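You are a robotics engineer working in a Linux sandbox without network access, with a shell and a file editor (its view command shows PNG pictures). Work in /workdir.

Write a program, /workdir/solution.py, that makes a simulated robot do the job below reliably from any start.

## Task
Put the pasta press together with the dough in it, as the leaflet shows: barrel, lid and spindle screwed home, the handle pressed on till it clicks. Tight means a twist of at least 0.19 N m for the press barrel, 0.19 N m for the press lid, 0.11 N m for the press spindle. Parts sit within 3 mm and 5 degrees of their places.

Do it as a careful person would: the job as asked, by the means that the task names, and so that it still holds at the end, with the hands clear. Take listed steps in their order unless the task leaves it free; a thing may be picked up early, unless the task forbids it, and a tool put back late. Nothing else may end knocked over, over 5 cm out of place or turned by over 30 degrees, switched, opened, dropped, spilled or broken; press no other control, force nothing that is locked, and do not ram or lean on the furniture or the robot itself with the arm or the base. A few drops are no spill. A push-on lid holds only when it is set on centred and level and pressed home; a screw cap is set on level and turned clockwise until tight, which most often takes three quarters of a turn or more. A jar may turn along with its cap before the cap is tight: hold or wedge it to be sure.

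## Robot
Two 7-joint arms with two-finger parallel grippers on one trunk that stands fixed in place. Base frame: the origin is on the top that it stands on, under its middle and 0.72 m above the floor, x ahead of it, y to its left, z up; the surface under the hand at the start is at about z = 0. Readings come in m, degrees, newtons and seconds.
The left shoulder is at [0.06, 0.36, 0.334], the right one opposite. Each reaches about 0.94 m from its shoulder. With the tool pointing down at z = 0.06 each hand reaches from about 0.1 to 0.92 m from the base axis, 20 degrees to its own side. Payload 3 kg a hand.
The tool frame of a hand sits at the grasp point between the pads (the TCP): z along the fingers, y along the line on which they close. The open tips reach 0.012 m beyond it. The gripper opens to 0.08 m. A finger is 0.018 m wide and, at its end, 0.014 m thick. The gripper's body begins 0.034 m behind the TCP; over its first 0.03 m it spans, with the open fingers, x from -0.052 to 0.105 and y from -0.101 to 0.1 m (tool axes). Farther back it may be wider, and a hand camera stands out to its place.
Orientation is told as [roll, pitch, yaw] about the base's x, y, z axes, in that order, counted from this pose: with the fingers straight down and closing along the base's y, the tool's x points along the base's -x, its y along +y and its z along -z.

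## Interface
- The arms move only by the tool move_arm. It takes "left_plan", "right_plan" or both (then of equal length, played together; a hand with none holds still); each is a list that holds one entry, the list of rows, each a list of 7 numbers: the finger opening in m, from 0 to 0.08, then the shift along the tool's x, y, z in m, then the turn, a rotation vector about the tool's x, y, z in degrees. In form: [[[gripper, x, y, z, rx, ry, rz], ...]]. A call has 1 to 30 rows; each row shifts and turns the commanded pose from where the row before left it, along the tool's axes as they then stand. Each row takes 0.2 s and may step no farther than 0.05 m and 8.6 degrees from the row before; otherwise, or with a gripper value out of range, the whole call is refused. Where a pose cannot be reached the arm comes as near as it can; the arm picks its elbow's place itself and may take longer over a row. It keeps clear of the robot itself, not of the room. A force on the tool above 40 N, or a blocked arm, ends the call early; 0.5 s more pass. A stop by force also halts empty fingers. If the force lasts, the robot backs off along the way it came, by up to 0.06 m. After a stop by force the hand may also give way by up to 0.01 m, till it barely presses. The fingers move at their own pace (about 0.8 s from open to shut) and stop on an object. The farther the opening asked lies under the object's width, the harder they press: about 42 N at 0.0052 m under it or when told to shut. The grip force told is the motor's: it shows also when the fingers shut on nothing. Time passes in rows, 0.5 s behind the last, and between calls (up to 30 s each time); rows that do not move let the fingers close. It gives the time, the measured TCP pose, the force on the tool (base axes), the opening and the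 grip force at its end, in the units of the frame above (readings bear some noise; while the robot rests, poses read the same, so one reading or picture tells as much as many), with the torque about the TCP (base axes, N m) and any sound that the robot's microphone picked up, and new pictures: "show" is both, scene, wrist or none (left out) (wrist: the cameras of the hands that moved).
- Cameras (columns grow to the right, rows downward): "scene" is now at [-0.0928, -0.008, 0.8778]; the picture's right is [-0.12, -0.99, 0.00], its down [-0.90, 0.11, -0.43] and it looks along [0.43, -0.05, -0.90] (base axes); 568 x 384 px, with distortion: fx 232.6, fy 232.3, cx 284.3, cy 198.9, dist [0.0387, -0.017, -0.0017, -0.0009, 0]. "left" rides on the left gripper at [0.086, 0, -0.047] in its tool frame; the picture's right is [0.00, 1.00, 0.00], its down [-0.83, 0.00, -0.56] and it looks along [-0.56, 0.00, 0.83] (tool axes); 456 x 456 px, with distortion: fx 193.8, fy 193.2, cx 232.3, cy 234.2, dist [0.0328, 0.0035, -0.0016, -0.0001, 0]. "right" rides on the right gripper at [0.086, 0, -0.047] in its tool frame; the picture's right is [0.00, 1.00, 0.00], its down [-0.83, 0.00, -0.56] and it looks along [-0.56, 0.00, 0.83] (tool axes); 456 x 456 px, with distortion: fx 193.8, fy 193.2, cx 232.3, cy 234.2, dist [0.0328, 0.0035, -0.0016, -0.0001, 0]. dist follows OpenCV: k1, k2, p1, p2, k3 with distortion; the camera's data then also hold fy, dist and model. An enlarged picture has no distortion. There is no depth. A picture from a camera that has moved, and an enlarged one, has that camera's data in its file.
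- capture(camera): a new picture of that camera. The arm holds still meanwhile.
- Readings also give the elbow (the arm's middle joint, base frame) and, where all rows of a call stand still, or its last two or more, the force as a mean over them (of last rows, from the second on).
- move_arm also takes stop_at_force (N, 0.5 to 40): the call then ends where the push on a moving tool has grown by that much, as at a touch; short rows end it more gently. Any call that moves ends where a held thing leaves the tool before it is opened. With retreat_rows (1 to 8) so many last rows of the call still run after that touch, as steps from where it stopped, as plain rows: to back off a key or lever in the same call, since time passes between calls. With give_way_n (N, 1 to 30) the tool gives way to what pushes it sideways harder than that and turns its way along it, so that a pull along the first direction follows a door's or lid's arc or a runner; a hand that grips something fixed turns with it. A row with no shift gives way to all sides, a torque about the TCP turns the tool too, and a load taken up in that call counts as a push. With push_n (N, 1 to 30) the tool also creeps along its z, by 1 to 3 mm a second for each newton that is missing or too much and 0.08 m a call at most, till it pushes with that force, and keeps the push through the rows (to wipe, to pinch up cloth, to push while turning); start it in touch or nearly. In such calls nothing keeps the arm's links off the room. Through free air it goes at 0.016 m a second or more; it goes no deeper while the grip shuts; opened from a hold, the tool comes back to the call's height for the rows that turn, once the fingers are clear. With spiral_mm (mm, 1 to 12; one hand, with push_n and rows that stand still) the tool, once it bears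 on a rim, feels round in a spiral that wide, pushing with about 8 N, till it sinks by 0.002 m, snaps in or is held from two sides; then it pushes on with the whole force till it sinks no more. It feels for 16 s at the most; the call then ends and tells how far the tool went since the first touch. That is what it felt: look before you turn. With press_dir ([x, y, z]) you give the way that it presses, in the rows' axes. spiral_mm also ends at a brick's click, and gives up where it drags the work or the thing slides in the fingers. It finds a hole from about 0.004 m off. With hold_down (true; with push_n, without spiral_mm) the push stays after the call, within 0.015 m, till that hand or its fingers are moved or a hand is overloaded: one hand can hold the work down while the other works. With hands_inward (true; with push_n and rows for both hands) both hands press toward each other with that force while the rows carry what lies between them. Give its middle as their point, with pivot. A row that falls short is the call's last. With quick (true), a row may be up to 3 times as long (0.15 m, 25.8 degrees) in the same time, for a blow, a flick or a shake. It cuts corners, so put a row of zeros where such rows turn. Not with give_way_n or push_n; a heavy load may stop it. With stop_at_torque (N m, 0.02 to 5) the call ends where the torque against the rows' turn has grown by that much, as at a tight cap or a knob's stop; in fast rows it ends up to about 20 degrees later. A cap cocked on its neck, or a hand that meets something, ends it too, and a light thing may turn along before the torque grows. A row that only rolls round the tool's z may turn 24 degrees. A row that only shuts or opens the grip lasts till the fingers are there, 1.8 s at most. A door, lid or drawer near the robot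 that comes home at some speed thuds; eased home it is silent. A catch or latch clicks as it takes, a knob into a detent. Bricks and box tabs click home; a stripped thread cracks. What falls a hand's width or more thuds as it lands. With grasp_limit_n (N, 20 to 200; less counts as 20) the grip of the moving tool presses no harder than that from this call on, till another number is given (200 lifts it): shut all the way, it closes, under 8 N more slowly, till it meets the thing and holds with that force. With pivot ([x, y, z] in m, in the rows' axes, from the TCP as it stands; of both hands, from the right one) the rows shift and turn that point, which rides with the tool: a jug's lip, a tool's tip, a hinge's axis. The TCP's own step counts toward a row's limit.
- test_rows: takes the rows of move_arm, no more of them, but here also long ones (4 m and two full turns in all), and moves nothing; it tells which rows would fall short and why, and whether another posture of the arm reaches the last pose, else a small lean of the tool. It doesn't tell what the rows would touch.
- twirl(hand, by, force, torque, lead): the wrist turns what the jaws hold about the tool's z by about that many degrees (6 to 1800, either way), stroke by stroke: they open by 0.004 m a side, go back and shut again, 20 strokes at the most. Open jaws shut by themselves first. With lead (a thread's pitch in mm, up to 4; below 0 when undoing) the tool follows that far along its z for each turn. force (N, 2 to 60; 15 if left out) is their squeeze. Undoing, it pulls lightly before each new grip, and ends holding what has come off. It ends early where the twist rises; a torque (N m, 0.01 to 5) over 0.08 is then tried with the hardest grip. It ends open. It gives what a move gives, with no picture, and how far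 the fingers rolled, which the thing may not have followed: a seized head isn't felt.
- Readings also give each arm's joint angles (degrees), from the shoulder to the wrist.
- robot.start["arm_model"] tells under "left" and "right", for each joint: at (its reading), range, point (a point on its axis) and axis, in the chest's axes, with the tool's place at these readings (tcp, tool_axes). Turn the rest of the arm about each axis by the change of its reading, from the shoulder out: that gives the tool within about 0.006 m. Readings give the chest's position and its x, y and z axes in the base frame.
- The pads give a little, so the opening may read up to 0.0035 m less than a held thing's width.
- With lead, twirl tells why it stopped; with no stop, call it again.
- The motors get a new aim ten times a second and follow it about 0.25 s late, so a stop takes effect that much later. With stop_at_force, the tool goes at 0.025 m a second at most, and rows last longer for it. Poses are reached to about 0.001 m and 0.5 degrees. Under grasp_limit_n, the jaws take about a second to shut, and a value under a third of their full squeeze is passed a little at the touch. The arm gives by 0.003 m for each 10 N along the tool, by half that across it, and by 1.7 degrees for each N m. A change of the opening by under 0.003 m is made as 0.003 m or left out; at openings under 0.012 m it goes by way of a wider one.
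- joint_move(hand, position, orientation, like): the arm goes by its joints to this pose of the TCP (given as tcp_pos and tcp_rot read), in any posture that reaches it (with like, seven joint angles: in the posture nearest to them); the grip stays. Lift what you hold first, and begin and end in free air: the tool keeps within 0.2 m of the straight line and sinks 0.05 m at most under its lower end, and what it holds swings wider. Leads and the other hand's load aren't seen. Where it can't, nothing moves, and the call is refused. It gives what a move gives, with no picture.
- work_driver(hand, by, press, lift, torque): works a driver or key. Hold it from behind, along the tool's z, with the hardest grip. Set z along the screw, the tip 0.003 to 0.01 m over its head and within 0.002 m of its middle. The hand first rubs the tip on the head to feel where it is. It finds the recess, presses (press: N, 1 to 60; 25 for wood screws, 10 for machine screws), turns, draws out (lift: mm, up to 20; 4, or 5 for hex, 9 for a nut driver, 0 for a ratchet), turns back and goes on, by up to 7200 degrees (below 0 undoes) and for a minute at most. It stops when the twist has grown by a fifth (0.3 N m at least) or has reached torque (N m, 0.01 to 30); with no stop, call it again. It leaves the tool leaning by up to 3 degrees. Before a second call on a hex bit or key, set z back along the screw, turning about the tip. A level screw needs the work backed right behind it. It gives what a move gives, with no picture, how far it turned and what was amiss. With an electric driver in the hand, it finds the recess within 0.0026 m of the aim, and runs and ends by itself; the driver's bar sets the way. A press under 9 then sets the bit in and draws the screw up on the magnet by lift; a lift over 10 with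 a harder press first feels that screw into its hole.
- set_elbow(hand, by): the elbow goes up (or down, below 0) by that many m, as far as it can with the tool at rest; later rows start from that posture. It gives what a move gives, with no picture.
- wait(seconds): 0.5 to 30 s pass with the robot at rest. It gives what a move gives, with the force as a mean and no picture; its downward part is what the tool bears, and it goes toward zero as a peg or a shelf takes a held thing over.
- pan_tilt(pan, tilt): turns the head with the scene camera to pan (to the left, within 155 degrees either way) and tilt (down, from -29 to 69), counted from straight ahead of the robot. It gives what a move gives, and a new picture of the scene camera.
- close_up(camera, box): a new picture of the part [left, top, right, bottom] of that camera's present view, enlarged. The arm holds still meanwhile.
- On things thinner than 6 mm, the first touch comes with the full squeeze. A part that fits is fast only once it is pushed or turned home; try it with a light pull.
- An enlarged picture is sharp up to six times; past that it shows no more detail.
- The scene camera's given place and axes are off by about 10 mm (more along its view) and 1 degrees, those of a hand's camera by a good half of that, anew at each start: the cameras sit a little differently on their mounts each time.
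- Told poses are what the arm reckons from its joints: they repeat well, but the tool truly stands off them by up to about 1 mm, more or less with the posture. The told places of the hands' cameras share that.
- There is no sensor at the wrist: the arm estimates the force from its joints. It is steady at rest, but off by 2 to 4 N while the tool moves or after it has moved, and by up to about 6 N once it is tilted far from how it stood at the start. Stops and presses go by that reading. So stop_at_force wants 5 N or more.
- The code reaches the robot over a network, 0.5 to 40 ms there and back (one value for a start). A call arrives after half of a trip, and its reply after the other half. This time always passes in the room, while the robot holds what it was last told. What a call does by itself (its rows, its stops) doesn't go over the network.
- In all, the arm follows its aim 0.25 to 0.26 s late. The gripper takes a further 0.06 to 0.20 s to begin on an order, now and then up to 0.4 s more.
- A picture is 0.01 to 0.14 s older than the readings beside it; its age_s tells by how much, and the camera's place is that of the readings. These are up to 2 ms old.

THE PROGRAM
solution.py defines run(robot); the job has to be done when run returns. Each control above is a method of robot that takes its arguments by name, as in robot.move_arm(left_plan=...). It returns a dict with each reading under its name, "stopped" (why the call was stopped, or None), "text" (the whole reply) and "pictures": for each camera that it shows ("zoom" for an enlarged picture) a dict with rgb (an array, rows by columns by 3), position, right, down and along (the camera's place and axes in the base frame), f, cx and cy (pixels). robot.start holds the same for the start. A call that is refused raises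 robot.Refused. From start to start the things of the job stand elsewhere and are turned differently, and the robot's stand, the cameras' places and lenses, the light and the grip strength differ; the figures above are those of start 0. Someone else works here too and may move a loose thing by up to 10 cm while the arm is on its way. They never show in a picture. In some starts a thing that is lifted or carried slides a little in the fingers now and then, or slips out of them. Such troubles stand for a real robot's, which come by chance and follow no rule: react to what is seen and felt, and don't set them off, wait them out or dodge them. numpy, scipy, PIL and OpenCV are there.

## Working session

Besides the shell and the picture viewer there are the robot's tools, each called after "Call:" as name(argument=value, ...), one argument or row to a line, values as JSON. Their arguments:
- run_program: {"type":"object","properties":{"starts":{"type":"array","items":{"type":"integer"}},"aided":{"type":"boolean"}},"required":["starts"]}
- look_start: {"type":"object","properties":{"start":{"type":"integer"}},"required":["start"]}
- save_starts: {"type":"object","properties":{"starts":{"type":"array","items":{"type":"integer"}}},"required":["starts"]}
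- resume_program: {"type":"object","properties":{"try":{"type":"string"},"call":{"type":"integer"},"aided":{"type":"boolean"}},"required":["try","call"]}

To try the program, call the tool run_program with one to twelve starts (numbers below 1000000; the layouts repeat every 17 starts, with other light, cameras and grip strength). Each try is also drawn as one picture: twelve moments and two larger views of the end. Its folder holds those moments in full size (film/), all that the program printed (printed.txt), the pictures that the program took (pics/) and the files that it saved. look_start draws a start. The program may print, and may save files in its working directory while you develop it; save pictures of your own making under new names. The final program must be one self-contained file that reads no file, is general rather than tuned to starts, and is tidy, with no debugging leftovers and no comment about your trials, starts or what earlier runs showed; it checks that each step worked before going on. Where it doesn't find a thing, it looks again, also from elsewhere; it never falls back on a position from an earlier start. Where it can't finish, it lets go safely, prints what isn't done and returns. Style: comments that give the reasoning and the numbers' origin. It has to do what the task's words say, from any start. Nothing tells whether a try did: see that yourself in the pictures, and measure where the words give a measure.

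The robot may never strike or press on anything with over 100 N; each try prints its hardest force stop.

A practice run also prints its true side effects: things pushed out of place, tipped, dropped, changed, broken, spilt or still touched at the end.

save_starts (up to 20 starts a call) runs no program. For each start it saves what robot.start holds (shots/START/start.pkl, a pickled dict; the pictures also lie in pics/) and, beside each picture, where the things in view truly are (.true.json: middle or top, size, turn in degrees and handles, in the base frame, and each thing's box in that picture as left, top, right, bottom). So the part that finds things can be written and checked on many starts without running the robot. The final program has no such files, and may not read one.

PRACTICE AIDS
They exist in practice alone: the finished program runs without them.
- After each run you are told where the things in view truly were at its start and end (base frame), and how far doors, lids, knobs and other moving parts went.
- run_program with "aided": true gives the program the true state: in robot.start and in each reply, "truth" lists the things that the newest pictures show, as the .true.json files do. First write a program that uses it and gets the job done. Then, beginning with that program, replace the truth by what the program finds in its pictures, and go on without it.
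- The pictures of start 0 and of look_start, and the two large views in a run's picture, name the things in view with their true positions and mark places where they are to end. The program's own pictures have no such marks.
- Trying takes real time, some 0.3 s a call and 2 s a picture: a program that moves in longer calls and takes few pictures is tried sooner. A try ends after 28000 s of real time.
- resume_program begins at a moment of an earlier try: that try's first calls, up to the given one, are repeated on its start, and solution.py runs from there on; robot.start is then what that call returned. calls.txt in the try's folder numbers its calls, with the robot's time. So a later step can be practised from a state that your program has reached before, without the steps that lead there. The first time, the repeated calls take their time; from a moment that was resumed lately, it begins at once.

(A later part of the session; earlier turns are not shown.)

```bash
cd /workdir/dev; W=175 ./seg 36 13 560 1000 70 | grep -vE "aim_holder|lowered|REFUSED" | head -48
```

```text
[591] d058_locate_spindle w 0.64 at [ 0.425 -0.0077 0.0056] tilt 84.3 yaw 8 err [ 0.2 -0.4 0.2] true 84/125
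[595] d059_locate_spindle w 0.55 at [ 0.4245 -0.0077 0.0054] tilt 84.5 yaw 8 err [-0.3 -0.4 -0.1] true 84/125
[600] grip spindle asked 0.0 open 0.0108 N 35.9
[602] d060_hand_spindle w 0.48 at [ 0.425 -0.0077 0.0454] tilt 84.4 yaw 141 err [-0.8 -0.5 -0. ] true 84/132 hold p[ 6.4 -0.1 55.3] tilt 89.9 w12 open 0.0108 grip 35.8
[602] NEXT spindle merit -7.34 left hold p[ 6.4 -0.1 55.3] tilt 89.9 w12 q [ 28. 18. 1. 141. -18. 20. -89.] seat 0.0 [0.45 0.14] 
[609] d061_hand_spindle w 0.50 at [0.4393 0.0805 0.0599] tilt 83.8 yaw -135 err [-0.8 -0.5 -1.1] true 84/-155 hold p[ 6.3 -0.2 55.2] tilt 89.7 w12 open 0.0108 grip 35.8
[614] d062_hand_spindle w 0.52 at [0.4172 0.1078 0.0303] tilt 83.7 yaw -135 err [ 0.1 -0.4 0.4] true 84/-155 hold p[ 6. -0.2 54.5] tilt 89.6 w12 open 0.0108 grip 36.2
[618] d063_hand_spindle w 0.48 at [0.417 0.1061 0.0142] tilt 86.5 yaw -139 err [-0. -0.8 0.1] true 86/-175 hold p[ 5.8 -0.1 54.5] tilt 91.9 w12 open 0.0108 grip 35.9
[622] d064_hand_spindle w 0.50 at [0.4173 0.1063 0.0138] tilt 85.3 yaw -137 err [ 0.2 -0.6 -0.4] true 85/-168 hold p[ 5.7 -0.1 54.7] tilt 93.4 w12 open 0.0108 grip 36.3
[625] {} z 0.0238 F [1.8, 0.5, 0.8] Tz 0.0 w 0.0108 grip 35.7 stops so far: 1, the hardest at 45 N |  the force on the tool passed its limit at 45 N (the readings are from aft
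[625] >>> spindle: the left arm was stopped:  the force on the tool passed its limit at 45 N (the readings are from after the stop)
[627] NEXT spindle merit -6.63 left hold p[ 5.7 -0.1 54.7] tilt 93.4 w12 q [ 68. 17. 1. 142. 15. 28. 40.] seat 0.0 [ 0.21 -0.1 ] 
[639] d065_hand_spindle w 0.52 at [ 0.2686 -0.0792 0.0613] tilt 85.3 yaw -15 err [-0.6 -0.2 0.1] true 85/-48 hold p[ 5.7 -0.1 54.8] tilt 94.6 w12 open 0.0108 grip 35.7
[644] d066_hand_spindle w 0.49 at [ 0.2552 -0.1115 0.0304] tilt 84.0 yaw -16 err [ 0.2 -0.4 -0.8] true 84/-44 hold p[ 5.6 -0.1 54.6] tilt 94.6 w12 open 0.0108 grip 35.9
[648] d067_hand_spindle w 0.50 at [ 0.2549 -0.1129 0.0105] tilt 83.9 yaw -16 err [-1. 0.2 -0.5] true 84/-44 hold p[ 5.4 -0.1 54.3] tilt 94.5 w12 open 0.0108 grip 35.2
[650] {saf: 6} z 0.0163 F [-0.1, 0.2, 1.0] Tz 0.05 w 0.0108 grip 35.9 stops so far: 1, the hardest at 45 N |  touch
[651] {saf: 6} z 0.0163 F [-0.7, 0.7, 1.5] Tz 0.02 w 0.0108 grip 36.4 stops so far: 1, the hardest at 45 N |  touch
[654] FIRST spindle merit -4.27 right hold p[ 3.9 0. 76.3] tilt 78.0 w26 q [ 62. 15. 16. 145. 153. -23. -62.] seat None 
[676] d068_locate_spindle w 0.47 at [ 0.2558 -0.1121 0.0041] tilt 84.2 yaw 165 err [-0.2 0.4 -2.2] true 84/-20
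[681] d069_locate_spindle w 0.46 at [ 0.2564 -0.112 0.0044] tilt 84.2 yaw -16 err [ 0.5 0.5 -1.9] true 84/-20
[686] grip spindle asked 0.0 open 0.0251 N 35.9
[687] d070_hand_spindle w 0.37 at [ 0.2556 -0.1122 0.0452] tilt 83.9 yaw -16 err [-0.3 0.3 -0.8] true 84/-19 hold p[ 3.2 -0.3 75.7] tilt 77.6 w26 open 0.0251 grip 35.7
[687] NEXT spindle merit -2.83 right hold p[ 3.2 -0.3 75.7] tilt 77.6 w26 q [ -4. 32. 13. 120. 34. 98. 22.] seat 0.036 [ 0.3578 -0.1823] 
[699] d071_hand_spindle w 0.41 at [ 0.3922 -0.1627 0.066 ] tilt 6.2 yaw -29 err [-4.2 2.2 -2.4] true 0/-30 hold p[ 3.2 -0.3 75.6] tilt 77.6 w26 open 0.0251 grip 35.7
[699] >>> spindle: the holder is not where it was
[703] NEXT spindle merit -12.25 right hold p[ 3.2 -0.3 75.6] tilt 77.6 w26 q [ 68. 34. -4. 112. -7. 35. 100.] seat 0.0 [0.35 0.14] 
[713] d073_hand_spindle w 0.37 at [0.4061 0.1493 0.0603] tilt 84.3 yaw -28 err [-0.3 -0.5 -1. ] true 84/-32 hold p[ 3.3 -0.3 75.7] tilt 78.1 w26 open 0.0251 grip 36.0
[718] d074_hand_spindle w 0.39 at [0.3901 0.1165 0.0294] tilt 83.6 yaw -29 err [-0.4 -0.5 -0.4] true 83/-33 hold p[ 3.2 -0.3 75.5] tilt 78.1 w26 open 0.0251 grip 35.7
[722] d075_hand_spindle w 0.39 at [0.3893 0.1173 0.0146] tilt 86.7 yaw -26 err [-1.3 1.4 0.3] true 88/-37 hold p[ 1.9 0. 73.5] tilt 80.7 w26 open 0.0251 grip 35.7
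[726] d076_hand_spindle w 0.45 at [0.3924 0.1151 0.0138] tilt 88.1 yaw -47 err [ 0. -0.3 -0.6] true 88/-69 hold p[ 3.1 -0.1 75.7] tilt 84.7 w26 open 0.0251 grip 35.8
[729] d077_hand_spindle w 0.41 at [0.391 0.1165 0.0124] tilt 86.1 yaw -33 err [ 0.6 -0.1 -1.4] true 86/-50 hold p[ 3.5 -0.1 76.1] tilt 86.9 w26 open 0.0248 grip 35.7
[737] FIRST spindle merit -12.37 right hold p[-3.9 0. 76.3] tilt -78.0 w26 q [ 64. 29. -0. 120. -11. 31. -77.] seat None 
[777] d078_locate_spindle w 0.54 at [0.3893 0.1141 0.005 ] tilt 84.4 yaw -27 err [ 0.8 0.3 -0.4] true 84/-108
[781] d079_locate_spindle w 0.58 at [0.3891 0.1141 0.0054] tilt 84.6 yaw -27 err [ 0.6 0.2 -0.2] true 84/-108
[789] grip spindle asked 0.0 open 0.0251 N 36.0
[790] d080_hand_spindle w 0.59 at [0.3887 0.1139 0.0445] tilt 84.4 yaw 154 err [ 0.2 -0. -0.9] true 84/-108 hold p[-3.8 -0. 76. ] tilt -77.6 w26 open 0.0251 grip 36.0
[790] NEXT spindle merit -12.16 right hold p[-3.8 -0. 76. ] tilt -77.6 w26 q [ 60. 37. -4. 106. -6. 39. -74.] seat 0.0 [0.45 0.14] 
[794] d081_hand_spindle w 0.68 at [0.4802 0.1093 0.0595] tilt 84.0 yaw 136 err [ 0.2 0.2 -0.6] true 84/-126 hold p[-3.8 0. 76.1] tilt -77.6 w26 open 0.0251 grip 34.8
[798] d082_hand_spindle w 0.69 at [0.4826 0.1073 0.0301] tilt 84.3 yaw 132 err [-0.4 -0.8 -0.2] true 84/-126 hold p[-3.8 0. 76.1] tilt -77.6 w26 open 0.0251 grip 35.8
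[801] >>> spindle: the right arm falls short
[804] NEXT spindle merit -12.10 right hold p[-3.8 0. 76.1] tilt -77.6 w26 q [ 64. 32. -1. 114. -8. 37. -50.] seat 0.0 [0.35 0.14] 
[807] d083_hand_spindle w 0.60 at [0.3717 0.1023 0.0694] tilt 89.6 yaw 103 err [-0.6 -0.1 -1.3] true 90/-150 hold p[-2.4 -0.1 75.4] tilt -83.0 w26 open 0.0251 grip 35.8
[810] d084_hand_spindle w 0.61 at [0.374 0.0994 0.0307] tilt 84.5 yaw 125 err [-0. -0. -0.8] true 85/-142 hold p[-2.3 -0. 75.6] tilt -83.5 w26 open 0.0251 grip 35.6
[814] d085_hand_spindle w 0.60 at [0.3738 0.0998 0.0096] tilt 83.7 yaw 120 err [-0.6 0.1 -0.3] true 84/-140 hold p[-2.3 0. 75.7] tilt -83.6 w26 open 0.0251 grip 35.6
[818] FIRST spindle merit -12.31 right hold p[-3.6 0. 77.2] tilt -65.0 w26 q [ 65. 36. 3. 104. -21. 54. -38.] seat None 
[851] d086_locate_spindle w 0.59 at [0.3746 0.0997 0.0055] tilt 84.3 yaw 120 err [-0. -0.1 0.1] true 84/-141
[857] d087_locate_spindle w 0.56 at [0.3743 0.0997 0.0057] tilt 84.6 yaw 120 err [-0.2 0. 0.1] true 84/-141
[864] grip spindle asked 0.0 open 0.0251 N 36.2
```

```bash
cd /workdir/dev; ls; wc -l src/*.py; cat src/30_planner.py
```

```text
ba.py
bench.py
build.sh
c1.py
c2.py
c3.py
c4.py
cal0.pkl
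cl.py
close0.pkl
collect1.py
collect2.py
d1.py
d2.py
d3.py
dbg.py
e.py
e1.py
e2.py
e3.py
e4.py
ed.py
f1.py
f2.py
f3.py
f4.py
fingers0.pkl
lg
lib.py
m.py
mont.py
mounts0.pkl
mounts0f.pkl
off.py
phys.py
pl.py
py
q.py
qd.py
r1.py
rid.py
seg
shapes0.py
sm
src
sv.py
t1.py
t2.py
t3.py
t4.py
t5.py
t6.py
t7.py
truth0.py
tune.py
x1.py
x2.py
x3.py
xp.py
z1.py
zt.py
    87 src/10_geometry.py
    72 src/20_kinematics.py
   202 src/30_planner.py
   125 src/40_camera.py
   138 src/50_shapes.py
   113 src/55_fitting.py
   125 src/60_arm.py
    76 src/65_eye.py
    52 src/70_relief.py
    66 src/72_parts.py
   162 src/74_finding.py
   146 src/76_holds.py
    79 src/80_scene.py
    85 src/82_moving.py
   211 src/84_looking.py
   185 src/86_routes.py
   210 src/88_handling.py
   141 src/90_job.py
  2275 total
# ----------------------------------------------------- the robot's own shape
# Rows of balls (x, y, z, radius). The robot keeps its links off itself but not off
# the room, so every move is first checked against this model.

def rod(start, end, radius):
    count = int(np.linalg.norm(np.subtract(end, start)) / (0.8 * radius)) + 2
    return np.c_[np.linspace(start, end, count), np.full(count, radius)]


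def rods(*each):
    return np.vstack([rod(*r) for r in each])


# The arm's base and links 1 to 7, on the straight arm, from the shoulder.
LINK_BALLS = (
    rods(((-0.09, 0, -0.28), (0, 0, -0.28), 0.08), ((0, 0, -0.25), (0, 0, -0.21), 0.066)),
    rods(((0, 0, -0.16), (0, -0.07, -0.01), 0.062)),
    rods(((0, 0, 0), (0, 0.07, 0), 0.06), ((0, 0.05, 0.05), (0, 0, 0.16), 0.062)),
    rods(((0, 0, 0.2), (0.0825, 0.055, 0.316), 0.06)),
    rods(((0.0825, -0.055, 0.316), (0, 0, 0.42), 0.06)),
    rods(((0, 0, 0.45), (0, 0.01, 0.49), 0.06), ((0, 0.06, 0.55), (0, 0.09, 0.66), 0.038),
         ((0, 0.08, 0.7), (0, 0.04, 0.7), 0.054)),
    rods(((0, 0, 0.7), (0.088, 0, 0.7), 0.052), ((0.088, 0, 0.74), (0.088, 0, 0.67), 0.048)),
    rods(((0.088, 0, 0.64), (0.088, 0, 0.625), 0.046)),
)
LINK_OF_BALL = np.concatenate([[i] * len(b) for i, b in enumerate(LINK_BALLS)])
LINK_RADII = np.vstack(LINK_BALLS)[:, 3]
# The head's post with its foot and bracket, in the base frame.
TRUNK_BALLS = rods(((0, 0, 0.005), (0, 0, 0.04), 0.052), ((-0.12, 0, 0.095), (0.04, 0, 0.095), 0.034),
                   ((0, 0, 0.12), (0, 0, 0.8), 0.028), ((-0.08, 0, 0.86), (-0.04, 0, 0.86), 0.11))
# The hand in tool axes: the bar of its body, the box on its back, the camera on its stalk.
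PALM_BALLS = rods(((0.008, -0.09, -0.046), (0.008, 0.09, -0.046), 0.0125),
                  ((-0.008, -0.09, -0.046), (-0.008, 0.09, -0.046), 0.0125),
                  ((0, -0.083, -0.066), (0, 0.083, -0.066), 0.023),
                  ((0, -0.08, -0.102), (0, 0.08, -0.102), 0.029),
                  ((-0.035, -0.006, -0.055), (-0.035, 0.006, -0.065), 0.022),
                  ((0.04, 0, -0.085), (0.07, 0, -0.07), 0.014), ((0.084, 0, -0.064), (0.088, 0, -0.068), 0.024))
# One finger, y counted from its pad: 18 mm wide, 14 mm thick at the tip, bent outward behind it.
FINGER_BALLS = np.array([[x, 0.007, z, 0.007] for x in (-0.003, 0.003) for z in (0.005, -0.004)]
                        + [[0, 0.015, -0.016, 0.01], [0, 0.018, -0.028, 0.011]])
TIP = 0.012  # the fingers reach this far beyond the TCP
WIDE = 0.08  # the greatest opening


def hand_balls(opening):
    finger = FINGER_BALLS + [0, opening / 2, 0, 0]
    return np.vstack([PALM_BALLS, finger, finger * [1, -1, 1, 1]])


def link_centres(side, joints):
    frames = link_frames(side, joints)
    mirror = [1, SENSE[side][0], 1]  # the left arm is the right one's mirror image
    return np.concatenate([apply(f, b[:, :3] * mirror) for f, b in zip(frames, LINK_BALLS)], 1)


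def placed(frame, balls):
    return np.c_[apply(frame, balls[:, :3]), balls[:, 3]]


def link_balls(side, joints):
    return np.c_[link_centres(side, joints)[0], LINK_RADII]


def robot_balls(side, joints):
    """One whole arm with its open hand, in the base frame."""
    return np.vstack([link_balls(side, joints), placed(tool_poses(side, joints)[0], hand_balls(WIDE))])


def ball_gaps(centres, radii, others, other_radii):
    """Least gap between two sets of balls, for each of n placings of the first (or of both)."""
    square = ((centres ** 2).sum(-1)[..., None] + (others ** 2).sum(-1)[..., None, :]
              - 2 * centres @ np.swapaxes(others, -1, -2))
    return (np.sqrt(np.maximum(square, 0)) - radii[:, None] - other_radii).min((-1, -2))


# ------------------------------------------------------------------ planning

AMPLE = 0.04  # more room than this counts no more
ARM_MARGIN = 0.012  # the links' balls are rough, and the arm picks its own elbow in a straight move
SELF_MARGIN = 0.008


class Space:
    """The room that one arm has, among clouds of obstacle points and beside the other arm."""

    def __init__(self, side, points, neighbour, load, floor, shunned):
        self.side, self.floor = side, floor
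        self.shunned = np.reshape(shunned, (-1, 7))  # postures that the arm did not get to
        self.tree = cKDTree(np.vstack([points, [[0, 0, -1]]]))
        self.load = load  # balls in tool axes
        self.robot = np.vstack([TRUNK_BALLS, *(LINK_BALLS[0] + [*s, 0] for s in SHOULDER.values()), neighbour])

    def among_things(self, centres, radii):
        found = self.tree.query(centres, distance_upper_bound=radii.max() + AMPLE)[0]
        return np.minimum(found - radii, AMPLE).min(-1)

    def hand_room(self, tools, opening, table=True):
        """Room round the hand and its load. With table False, the fingers and the load may
        come down to the table top."""
        balls = np.vstack([hand_balls(opening), self.load])
        centres, radii = apply(tools, balls[:, :3]), balls[:, 3]
        above = (centres[..., 2] - radii)[:, :None if table else len(PALM_BALLS)].min(-1) - self.floor
        return np.min([self.among_things(centres, radii), above,
                       ball_gaps(centres, radii, self.robot[:, :3], self.robot[:, 3]) - SELF_MARGIN / 2], 0)

    def arm_room(self, joints):
        """Room round the links, and between the arm's outer and inner parts."""
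        centres = link_centres(self.side, joints)
        moving, inner, outer = LINK_OF_BALL >= 3, np.isin(LINK_OF_BALL, (1, 2)), LINK_OF_BALL >= 5
        hand = np.vstack([hand_balls(WIDE)[::2], self.load[::3]])
        ends = np.concatenate([centres[:, outer], apply(tool_poses(self.side, joints), hand[:, :3])], 1)
        links, radii = centres[:, moving], LINK_RADII[moving]
        forearm = np.flatnonzero(LINK_OF_BALL == 5)[:-3]
        return np.min([
            self.among_things(links, radii) - ARM_MARGIN,
            (links[..., 2] - radii).min(-1) - self.floor - ARM_MARGIN,
            # The robot refuses to come near itself, so this gap counts half.
            (ball_gaps(links, radii, self.robot[:, :3], self.robot[:, 3]) - SELF_MARGIN) / 2,
            ball_gaps(ends, np.r_[LINK_RADII[outer], hand[:, 3]], centres[:, inner], LINK_RADII[inner]) - SELF_MARGIN,
            ball_gaps(ends[:, outer.sum():], hand[:, 3], centres[:, forearm], LINK_RADII[forearm])], 0)

    def room(self, joints, opening):
        return np.minimum(self.hand_room(tool_poses(self.side, joints), opening), self.arm_room(joints))

    def rate(self, strokes, opening, near, spin=(0, 0), least=2 * MM):
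        """For each stroke (n, m, 4, 4: tool poses passed in one straight move) the best posture
        at its first pose, and a merit of up to 0, or -inf where there is none. The last joint
        has to be free to turn the tool by spin (degrees back and forth) besides."""
        count, length = strokes.shape[:2]
        merit, best = np.full(count, -np.inf), np.zeros((count, 7))
        hand = self.hand_room(strokes.reshape(-1, 4, 4), opening, False).reshape(count, length).min(1)
        rolls = np.arange(JOINT_LOW[6] + 6, JOINT_HIGH[6] - 5, 3.0)
        ends = rolls[:, None] + SENSE[self.side][6] * np.array(spin)
        rolls = rolls[((ends > JOINT_LOW[6]) & (ends < JOINT_HIGH[6])).all(1)]
        for i in np.flatnonzero(hand > least):
            joints = postures(self.side, np.tile(strokes[i], (len(rolls), 1, 1)), np.repeat(rolls, length))
            joints = joints.reshape(len(rolls), length, 4, 7).swapaxes(1, 2).reshape(-1, length, 7)
            slack = joint_room(joints).min(1)
            swing = np.ptp(joints, axis=1).max(1)
            good = (slack > 2) & (swing < 50)
            joints, slack, swing = joints[good], slack[good], swing[good]
            if not len(joints):
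                continue
            # Away from the joints' ends, with a bent elbow and an untwisted arm, near the given posture.
            first = joints[:, 0]
            cost = (shortfall(slack, 20) + shortfall(joints[..., 3].min(1) - 27, 35) + swing / 200
                    + (np.abs(first[:, 2]) + np.abs(first[:, 4])) / 600 + np.abs(first - near).sum(1) / 2000
                    + 2 * (np.abs(first[:, None] - self.shunned).max(-1) < 25).sum(1))
            few = np.argsort(cost)
            few = np.r_[few[:4], few[4::3]][:14]
            arm = self.arm_room(joints[few].reshape(-1, 7)).reshape(-1, length).min(1)
            cost = np.where(arm > 0, cost[few] + shortfall(arm, 0.025), np.inf)
            merit[i], best[i] = -cost.min() - 2 * shortfall(hand[i], 0.025), first[few[np.argmin(cost)]]
        return merit, best

    def passable(self, a, b, opening, need):
        """Is the straight way in joint angles clear? Near an end that has less room than is
        needed, that end's room has to do."""
        span = np.abs(b - a).max()
        share = np.linspace(0, 1, int(span / 2) + 3)
        room = self.room(a + share[:, None] * (b - a), opening)
        allowed = np.minimum(room[0] + share * span * MM / 2, room[-1] + (1 - share) * span * MM / 2)
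        return bool((room >= np.minimum(need, allowed - 2 * MM)).all())

    def path(self, start, goal, opening):
        """Postures that lead from start to goal, or None. Two trees grow toward each other
        through random postures, then the corners are cut."""
        rng = np.random.default_rng(0)
        for need, tries in ((0.02, 150), (0.008, 500)):
            if self.passable(start, goal, opening, need):
                return [goal]
            trees = [[[start]], [[goal]]]
            for n in range(tries):
                grow, meet = trees[n % 2], trees[1 - n % 2]
                # Most ways round lie a little above the straight one; a few need a wide detour.
                toward = start + rng.random() * (goal - start) + rng.normal(0, 10 + n / 4, 7)
                toward[1] -= 15 * rng.random()
                toward = np.clip(toward, JOINT_LOW + 5, JOINT_HIGH - 5)
                stem = min(grow, key=lambda way: np.abs(way[-1] - toward).sum())
                node = stem[-1] + (toward - stem[-1]) * min(1, 50 / np.abs(toward - stem[-1]).max())
                if self.room(node, opening)[0] < need or not self.passable(stem[-1], node, opening, need):
                    continue
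                grow.append(stem + [node])
                rest = min(meet, key=lambda way: np.abs(way[-1] - node).sum())
                if self.passable(node, rest[-1], opening, need):
                    way = grow[-1] + rest[::-1]
                    return self.shortened(way[::-1] if n % 2 else way, opening, need)
        return None

    def shortened(self, way, opening, need):
        out, i = [], 0
        while i < len(way) - 1:
            i = next((j for j in range(len(way) - 1, i + 1, -1) if self.passable(way[i], way[j], opening, need)), i + 1)
            out.append(way[i])
        return out


def shortfall(value, enough):
    """0 where there is enough, rising to 1 where there is none."""
    return np.clip(1 - value / enough, 0, 2) ** 2
```

```bash
cd /workdir/dev; cat src/60_arm.py src/82_moving.py
```

```text
# ---------------------------------------------------------------------- arms

class Trouble(Exception):
    """A step did not go as it should. The job takes it up again from a fresh look."""


class Hopeless(Exception):
    """Trying again would not help."""


class Refusal(Trouble):
    """The robot did not take a call."""


class Lost(Trouble):
    """A thing has to be looked for again, first near a spot."""

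    def __init__(self, part, spot, why):
        super().__init__(why)
        self.part, self.spot = part, spot


class Link:
    """The line to the robot; it keeps the newest readings, and counts the clicks heard."""

    def __init__(self, robot):
        self.robot, self.reading, self.clicks = robot, robot.start, 0

    def call(self, control, **arguments):
        try:
            reply = getattr(self.robot, control)(**arguments)
        except self.robot.Refused as refusal:
            raise Refusal(f"{control} was refused: {refusal}") from refusal
        if "left_tcp_pos" in reply:
            self.reading = reply
            self.clicks += bool(re.search("heard.*(snap|click)", reply["text"]))
        return reply


class Arm:
    SHORTEST_LEG, LONGEST_LEG = 12, 70  # degrees of any joint in one joint move

    def __init__(self, link, side):
        self.link, self.side = link, side
        self.asked = min(self.opening, WIDE)  # every row repeats the opening that was last asked for
        self.held = None

    def call(self, control, **arguments):
        """Tells why the call was stopped, if it was. The robot also tells of a loss where a soft
        thing merely gives, so it is the grip that says whether the part is still there."""
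        stopped = self.link.call(control, **arguments)["stopped"]
        if self.held and not self.gripping:
            part, self.held = self.held.part, None
            raise Lost(part, self.tool[:3, 3], f"the {part.name} has slipped out of the fingers")
        return None if stopped and "left the tool" in stopped else stopped

    def read(self, name):
        return np.array(self.link.reading[f"{self.side}_{name}"])

    tool = property(lambda self: told_tool(self.link.reading, self.side))
    joints = property(lambda self: self.read("joint angles"))
    opening = property(lambda self: float(self.read("gripper_width")))
    squeeze = property(lambda self: float(self.read("gripper_force")))
    gripping = property(lambda self: self.squeeze > 0.5 and self.opening > 3 * MM)
    force = property(lambda self: self.read("ft_force"))

    def play(self, steps, **options):
        """Rows from (shift, turn) steps in tool axes. Tells why the call was stopped, if it was."""
        rows = [[float(self.asked), *map(float, step)] for step in steps]
        for i in range(0, len(rows), 30):
            stopped = self.call("move_arm", **{self.side + "_plan": [rows[i:i + 30]]}, **options)
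            if stopped:
                return stopped
        return None

    def slide(self, goal, pace=0.01, **options):
        """A straight move at pace m a row; at 0.01, a bump stays well under 100 N."""
        distance, angle = gap(self.tool, goal)
        way = between(self.tool, goal, int(max(distance / pace, angle / 6)) + 2)
        steps = inverse(way[:-1]) @ way[1:]
        return self.play(np.c_[steps[:, :3, 3], Rotation.from_matrix(steps[:, :3, :3]).as_rotvec(degrees=True)],
                         **options)

    def settle(self, goal, within=0.5 * MM, pace=0.01):
        """A straight move through free air; the arm stops up to 1 mm short, so the rest is added."""
        for _ in range(4):
            distance, angle = gap(self.tool, goal)
            if distance < within and angle < within / MM:
                return
            stopped = self.slide(goal, pace)
            if stopped:
                raise Trouble(f"the {self.side} arm was stopped: {stopped}")
        if gap(self.tool, goal)[0] > within + 2 * MM:
            raise Trouble(f"the {self.side} arm falls short")

    def jaws(self, opening, **options):
        self.asked = float(np.clip(opening, 0, WIDE))
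        self.play(np.zeros((2, 6)), **options)

    def swing(self, way):
        """Go through the postures by joint moves. False where the robot refuses to."""
        return all(self.leg(a, b) for a, b in zip([self.joints, *way], way))

    def leg(self, start, end):
        """One joint move. A long one is halved so that it keeps to the way that was checked,
        and so is a refused one: with a load, the robot takes a wrist through its dead point
        only in short steps."""
        span = np.abs(end - start).max()
        if span <= self.LONGEST_LEG:
            tool = tool_poses(self.side, end)[0]
            angles = Rotation.from_matrix(tool[:3, :3] @ TOOL_DOWN).as_euler("xyz", degrees=True)
            try:
                stopped = self.call("joint_move", hand=self.side, position=tool[:3, 3].tolist(),
                                    orientation=angles.tolist(), like=end.tolist())
            except Refusal:
                if span < self.SHORTEST_LEG:
                    return False
            else:
                if stopped:
                    raise Trouble(f"the {self.side} arm was stopped: {stopped}")
                left = np.abs(self.joints - end).max()
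                return self.leg(self.joints, end) if 10 < left < span - 1 and self.link.reading["stopped"] else True
        return self.leg(start, (start + end) / 2) and self.leg((start + end) / 2, end)


# --------------------------------------------------------- moving the two arms

# The idle arm waits folded, with its hand high and out to its own side.
PARKED = np.array([-50.0, -35, 0, 130, 0, 75, -45])
NO_LOAD = np.zeros((0, 4))


def load_balls(held):
    if not held:
        return NO_LOAD
    points = apply(inverse(held.hold.grasp), held.part.shape.cloud(0.012))
    return np.c_[points, np.full(len(points), 0.006)]


class Move(NamedTuple):
    merit: float
    choice: int  # which of the strokes offered
    stroke: np.ndarray
    joints: np.ndarray


class Mover:
    """Plans for one arm at a time, with the other one parked."""

    def __init__(self, link, scene):
        self.scene = scene
        self.arms = [Arm(link, side) for side in SHOULDER]
        self.active = None  # the arm that set out last
        self.floor = CEILING  # until the table has been surveyed, the arms keep above all that may be on it
        # After a failure, chance is added to the merits so that something else is tried.
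        self.restless, self.chance = 0.0, np.random.default_rng(0)
        self.shunned = {arm: [] for arm in self.arms}
        self.mishaps = []  # tool poses at which a grasp went wrong

    @property
    def carrier(self):
        return next((arm for arm in self.arms if arm.held), None)

    def partner(self, arm):
        return self.arms[arm is self.arms[0]]

    def space(self, arm, but=(), beside=None, load=NO_LOAD):
        """The arm's room beside the other arm's balls, by default those of its parked posture."""
        beside = robot_balls(self.partner(arm).side, PARKED) if beside is None else beside
        return Space(arm.side, self.scene.points(*but), beside + [0, 0, 0, SELF_MARGIN], load, self.floor,
                     self.shunned[arm])

    def moves(self, space, strokes, opening, costs=0.0, **options):
        """The strokes that the arm can make, the best first."""
        strokes = np.array(strokes)
        if not len(strokes):
            return []
        arm = self.arms[space.side == "right"]
        merits, joints = space.rate(strokes, opening, arm.joints, **options)
        merits = merits - costs - self.restless * self.chance.random(len(strokes))
        merits[lowest_finger(strokes.reshape(-1, 4, 4), opening).reshape(len(strokes), -1).min(1) < -1.2 * MM] = -np.inf
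        return [Move(merits[i], i, strokes[i], joints[i]) for i in np.argsort(-merits) if np.isfinite(merits[i])]

    def either(self, moves_of):
        """The arm with the better moves, and those; the one that is out already saves time."""
        options = [(arm, moves_of(arm)) for arm in self.arms]
        return max(options, key=lambda o: o[1][0].merit + 0.7 * (o[0] is self.active) if o[1] else -np.inf)

    def reach(self, arm, joints):
        """Take the arm to a posture by a way that is clear; False where there is none."""
        partner = self.partner(arm)
        beside = np.vstack([robot_balls(partner.side, partner.joints), placed(partner.tool, load_balls(partner.held))])
        way = self.space(arm, beside=beside, load=load_balls(arm.held)).path(arm.joints, joints, arm.opening)
        return bool(way) and arm.swing(way)

    def park(self, arm):
        if gap(arm.tool, tool_poses(arm.side, PARKED)[0])[0] > 0.02 and not self.reach(arm, PARKED):
            raise Trouble(f"the {arm.side} arm has no way to its side")

    def begin(self, arm, moves, alone=True):
        """Bring the hand to the start of the first of the moves to which there is a way."""
        if alone:
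            self.park(self.partner(arm))
        self.active = arm
        for move in moves[:4]:
            if self.reach(arm, move.joints):
                arm.settle(move.stroke[0], 1.5 * MM)
                return move
            self.shunned[arm].append(move.joints)
        raise Trouble(f"the {arm.side} arm finds no way")
```

```bash
cd /workdir/dev; cat src/76_holds.py src/80_scene.py
```

```text
# ------------------------------------------------- ways to hold each part

class Hold(NamedTuple):
    grasp: np.ndarray  # the tool's pose in the part's frame
    width: float
    cost: float = 0.0  # set against the merit of the postures that it allows


class Held(NamedTuple):
    part: Part
    hold: Hold


def across(width, *rows):
    """Holds across a round part, from rows of (height on its axis, tilt from its top, how far the
    TCP stays short of the axis, cost), in mm and degrees. A tilted hold comes in two: with the
    camera toward the part's foot, where it sees best what that meets, and away from it."""
    return [Hold(pose(height * MM * Z, turn(Y, sign * tilt) @ TOOL_DOWN) @ pose(-short * MM * Z), width * MM,
                 cost + 0.4 * (sign > 0))
            for height, tilt, short, cost in rows for sign in ((-1, 1) if tilt % 180 else (-1,))]


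def along_handle(width, x, tilts, cost):
    """Holds across the handle at x mm from its middle, from all four sides."""
    return [Hold(pose((x * MM, 0, 0.0095), turn(X, roll) @ turn(Y, tilt) @ TOOL_DOWN) @ pose(-0.0045 * Z),
                 (width[roll % 180 // 90]) * MM, cost + abs(tilt) / 100)
            for roll in (0, 90, 180, 270) for tilt in tilts]


# The pads span -5 to 12 mm along the tool and the palm begins at -34: the heights keep the tips
# off the table and the part off the palm.
HOLDS = {
    DIE: across(37.9, (17.5, 0, 0, 0), (12, 25, 4, 0.2), (11, 45, 6, 0.4), (11, 65, 5, 0.5), (8, 90, 3, 0.5)),
    BARREL: across(46.8, (82, 0, 0, 0), (79, 35, 2, 0.1), (78, 45, 2, 0.05), (75, 55, 3, 0), (71, 65, 4, 0.1),
                   (62, 78, 4, 0.3), (45, 90, 3, 0.6)) + across(54, (10, 180, 0, 0.3), (7, 135, 3, 0.5)),
    DOUGH: across(34.8, (46, 0, 0, 0), (42, 25, 3, 0.1), (38, 45, 3, 0.1), (37, 60, 3, 0.3), (34, 75, 3, 0.4),
                  (25, 90, 3, 0.4)),
    PISTON: across(15.8, (26, 0, 0, 0), (24, 25, 4.5, 0.3), (23.5, 45, 7, 0.5), (21, 90, 0, 0.5))
    + across(38.2, (14.5, 0, 0, 0.3), (10, 25, 6, 0.4), (9, 45, 8, 0.4), (6, 90, 4, 0.5), (3, 135, 6, 0.5), (0, 180, 0, 0.3)),
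    LID: across(55.4, (16, 0, 0, 0), (12, 25, 4, 0.3), (11, 45, 6, 0.5), (9, 90, 3, 0.5), (7, 135, 6, 0.5), (5, 180, 0, 0.3))
    + across(26, (32, 0, 0, 0.4)),
    SPINDLE: across(25.7, (78, 0, 0, 0), (75.5, 40, 5, 0.1), (75.5, 52, 4.5, 0), (75.5, 65, 4, 0.05), (75.5, 78, 4, 0.1))
    + across(12, (35, 90, 5.5, 0.5), (25, 125, 8, 0.6)),
    HANDLE: along_handle((21.8, 18.8), 0, (0, -20, 20), 0) + along_handle((17.4, 17.4), 55, (0, 35), 0.5)
    + along_handle((17.4, 17.4), -55, (0, -35), 0.5),
}
# For tight places. The last of the spindle's pinches the faces of its collar, with the tips 1.2 mm over the shank.
SPARE_HOLDS = {
    BARREL: across(46.8, (84, 62, 4, 0.4), (84, 80, 4, 0.5), (50, 80, 5, 0.5), (30, 80, 5, 0.6), (30, 105, 5, 0.8))
    + across(54, (7, 80, 6, 0.7), (7, 110, 6, 0.8)),
    DOUGH: across(34.8, (40, 60, 3, 0.3), (38, 82, 3, 0.4), (28, 82, 3, 0.4)),
    SPINDLE: across(25.7, (76, 90, 4, 0.2), (76, 110, 4, 0.5))
    + across(12, (55, 65, 6.5, 0.5), (55, 90, 5.5, 0.4), (35, 70, 6.5, 0.6), (12, 90, 5.5, 0.8), (12, 120, 7.5, 0.8))
    + [Hold(pose(0.076 * Z, turn(Y, 90) @ turn(Z, half) @ TOOL_DOWN) @ pose(-0.0192 * Z), 0.0119, 1.0) for half in (90, 270)],
    HANDLE: along_handle((17.4, 17.4), 38, (0, 20), 0.5) + along_handle((17.4, 17.4), -38, (0, -20), 0.5),
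}
CLEARANCE = 0.016  # the jaws open this much wider than what they take or let go


def ends(part, at):
    """The die and the dough are the same either way up."""
    return [at, at @ pose(2 * part.shape.middle, turn(X, 180))][:1 + (part in (DIE, DOUGH))]


def alike(part, at, step=15):
    """The poses that are the same as this one, as far as holding the part goes. For a round
    part that lies, these have y level or nearly so: the jaws close along it."""
    if part is HANDLE:
        return [at, at @ pose(rotation=turn(Z, 180))]
    found = []
    for end in ends(part, at):
        axis = end[:3, 2]
        if abs(axis[2]) > 0.9:
            sides = turn(Z, np.arange(0, 360, step)) @ Y
        else:
            sides = turn(axis, np.add.outer((0, 180), 0.8 * np.arange(-45, 46, step)).ravel()) @ np.cross(Z, axis)
        for x in unit(np.cross(sides, axis)):
            found.append(pose(end[:3, 3], np.array([x, np.cross(axis, x), axis]).T))
    return found


def lowest_finger(tool, opening):
    """The height of the fingers' lowest point; the tips' corners stand out of their balls."""
    tips = grid((-0.009, 0.009), np.array([-1, 1]) * (opening / 2 + 0.014), [TIP])
    balls = np.vstack([hand_balls(opening)[len(PALM_BALLS):], np.c_[tips, np.zeros(4)]])
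    return (apply(tool, balls[:, :3])[..., 2] - balls[:, 3]).min(-1)


def off_table(tools, opening):
    """Raised until the tips clear the table by more than the 1 mm that a tool may stand off its told place."""
    return shifted(tools, np.maximum(1.5 * MM - lowest_finger(tools, opening), 0)[..., None] * Z)


def backed(tool, by):
    return tool @ pose(-by * Z)


class Seat(NamedTuple):
    """Where a part is put, upright, on the axis of its base (the stand, the holder or a spot
    on the table). Heights are those of the part's foot."""
    mouth: float  # where it begins to enter
    rest: float  # where it rests when let go
    home: float  # where it ends, screwed or pressed
    guide: Optional[Part] = None  # what it is aimed by
    inside: float = 0.0  # how deep it has to be in a bore that the fingers cannot enter
    lead: float = 0.0  # mm a turn
    twist: float = 0.0  # N m that count as tight
    doubt: float = 0.003  # how far off a picture may tell its height there

    @property
    def turns(self):
        return (self.rest - self.home) / (self.lead * MM)


# In the leaflet's order.
SEATS = {
    DIE: Seat(0.110, 0.1021, 0.1021, SOCKET, inside=0.002),
    BARREL: Seat(0.118, 0.106, 0.100, LAID_DIE, lead=2, twist=0.19),
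    DOUGH: Seat(0.195, 0.118, 0.118, BARREL, inside=0.015, doubt=0.006),
    PISTON: Seat(0.195, 0.168, 0.168, BARREL, inside=0.008),
    LID: Seat(0.195, 0.189, 0.183, BARREL, lead=2, twist=0.19),
    SPINDLE: Seat(0.217, 0.210, 0.194, LID, lead=4, twist=0.11, doubt=0.007),
    HANDLE: Seat(0.2878, 0.277, 0.276, SQUARE),
}
OWNER = {SOCKET: STAND, LAID_DIE: STAND, SQUARE: SPINDLE}  # guides that are only a piece of a thing
IN_HOLDER = Seat(0.036, 0.005, 0.005, HOLDER, inside=0.02)
ON_SPOT = Seat(0.0, 0.0, 0.0)


def release_height(seat, hold):
    """How low the part's foot is brought before it is let go, or None where the hold does not allow it."""
    if not seat.inside:
        return seat.rest
    depth = min(lowest_finger(hold.grasp, hold.width) - 1.5 * MM, seat.mouth - seat.rest, 0.032)
    return seat.mouth - depth if depth >= seat.inside else None


def serves(part, hold):
    """Can the part go into the press in this hold? The spindle has to be turned and the handle
    pressed without letting go, so these are held from straight above."""
    tilt, aside = angle_between(hold.grasp[:3, 2], -Z), np.hypot(*hold.grasp[:2, 3])
    if part is SPINDLE:
        return tilt < 3 and aside < 2 * MM
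    if part is HANDLE:
        return tilt < 25 and aside < 8 * MM
    return tilt < 85 and release_height(SEATS[part], hold) is not None
# ------------------------------------------------------ what is known of the table

class Scene:
    """Where the things were last seen, and the relief of everything else."""

    MAP_CELL, MAP_CORNER, MAP_SIZE = 5 * MM, np.array([-0.2, -1.1]), (220, 440)

    def __init__(self):
        self.loose = {}  # the stand, the holder and the parts that are not in the press: their poses
        self.fitted = {}  # the parts in the press: the heights of their feet
        self.hole = None  # which way the hole in the handle faces, once that has been looked at
        self.reliefs = {}  # by vantage
        self.cells = self.MAP_CORNER + (grid(*map(np.arange, self.MAP_SIZE)) + 0.5) * self.MAP_CELL
        self.seen = np.zeros(len(self.cells), bool)
        self.rough = np.zeros((0, 3))

    def on_axis(self, height):
        return shifted(self.loose[STAND], height * Z)

    def things(self, *but):
        press = {part: self.on_axis(height) for part, height in self.fitted.items() if STAND in self.loose}
        return [(part, at) for part, at in {**self.loose, **press}.items() if part not in but]

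    def shapes(self, *but):
        return [(part.shape, at) for part, at in self.things(*but)]

    def points(self, *but):
        return np.vstack([self.rough] + [apply(at, part.cloud) for part, at in self.things(*but)])

    def crowded(self, part, at, things):
        """Would the part reach well into one of the things?"""
        body = apply(at, part.cloud[::7])
        return any(thing.shape.holds(apply(inverse(place), body)).mean() > 0.12
                   or np.linalg.norm(apply(place, thing.shape.middle) - apply(at, part.shape.middle)) < 0.01
                   for thing, place in things)

    def add_relief(self, vantage, views, robot):
        """Keep what stands out over the table's noise (7 mm), but not the robot (balls) and the
        known things: those have exact shapes, and some will move."""
        points = relief(views)
        points = points[(points[:, 2] > 7 * MM) & (np.abs(points[:, 1] - vantage[1]) < 0.34)]
        points = points[ball_gaps(points[:, None], np.zeros(1), robot[:, :3], robot[:, 3]) > 0.03]
        self.reliefs[vantage] = points
        self.seen |= in_sight(views[-1], np.c_[self.cells, np.zeros(len(self.cells))])
        known = np.vstack([[[-1, 0, 0]]] + [apply(at, part.cloud) for part, at in self.things()])
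        solid, plan = cKDTree(known), cKDTree(known[:, :2])
        heights = np.zeros(self.MAP_SIZE)
        for key, points in self.reliefs.items():
            # Highlights on metal seem to lie at any depth, so all over a thing's plan view goes, too.
            points = points[(solid.query(points, distance_upper_bound=0.03)[0] > 0.02)
                            & (plan.query(points[:, :2], distance_upper_bound=0.03)[0] > 0.008)]
            self.reliefs[key] = points
            cells = ((points[:, :2] - self.MAP_CORNER) / self.MAP_CELL).astype(int)
            inside = ((cells >= 0) & (cells < self.MAP_SIZE)).all(1)
            np.maximum.at(heights, tuple(cells[inside].T), points[inside, 2])
        # The arm's shadow moves between the pictures and shows as low thin lines, and a chance match
        # as a speck. So a low thing has to be 2 cm broad, and a higher one cover six cells.
        heights = ndimage.grey_closing(heights, 3)
        patches = ndimage.label(heights > 0.018, np.ones((3, 3)))[0]
        real = (patches > 0) & (np.bincount(patches.ravel())[patches] >= 6)
        heights = np.where(real, heights, ndimage.grey_opening(heights, 4)) - 3 * MM
        # Ahead of the robot, ground that no picture has shown counts as built up.
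        heights.flat[~self.seen & (self.cells[:, 0] > 0.45)] = CEILING
        tops, feet = heights.ravel(), ndimage.minimum_filter(heights, 3).ravel()
        self.rough = np.vstack([np.c_[self.cells, tops - down][tops - down > np.maximum(feet - MM, 0)]
                                for down in np.arange(0, CEILING, 8 * MM)])

    def spots(self, part, count=5):
        """Bare places for setting the part down: near the stand, apart from each other."""
        spots = grid(np.arange(0.15, 0.56, 0.02), np.arange(-0.7, 0.71, 0.02), [0])
        room = cKDTree(self.points(part)[:, :2]).query(spots[:, :2])[0] - part.shape.bounds[1, 0]
        for shoulder in SHOULDER.values():
            room[np.linalg.norm(spots[:, :2] - shoulder[:2], axis=1) < 0.2] = 0
        merit = 4 * np.minimum(room, 0.06) - np.linalg.norm(spots - self.loose[STAND][:3, 3], axis=1)
        found = []
        for i in np.argsort(-merit):
            if room[i] > 0.022 and len(found) < count and all(np.linalg.norm(spots[i] - s) > 0.09 for s in found):
                found.append(spots[i])
        return [pose(spot) for spot in found]
```

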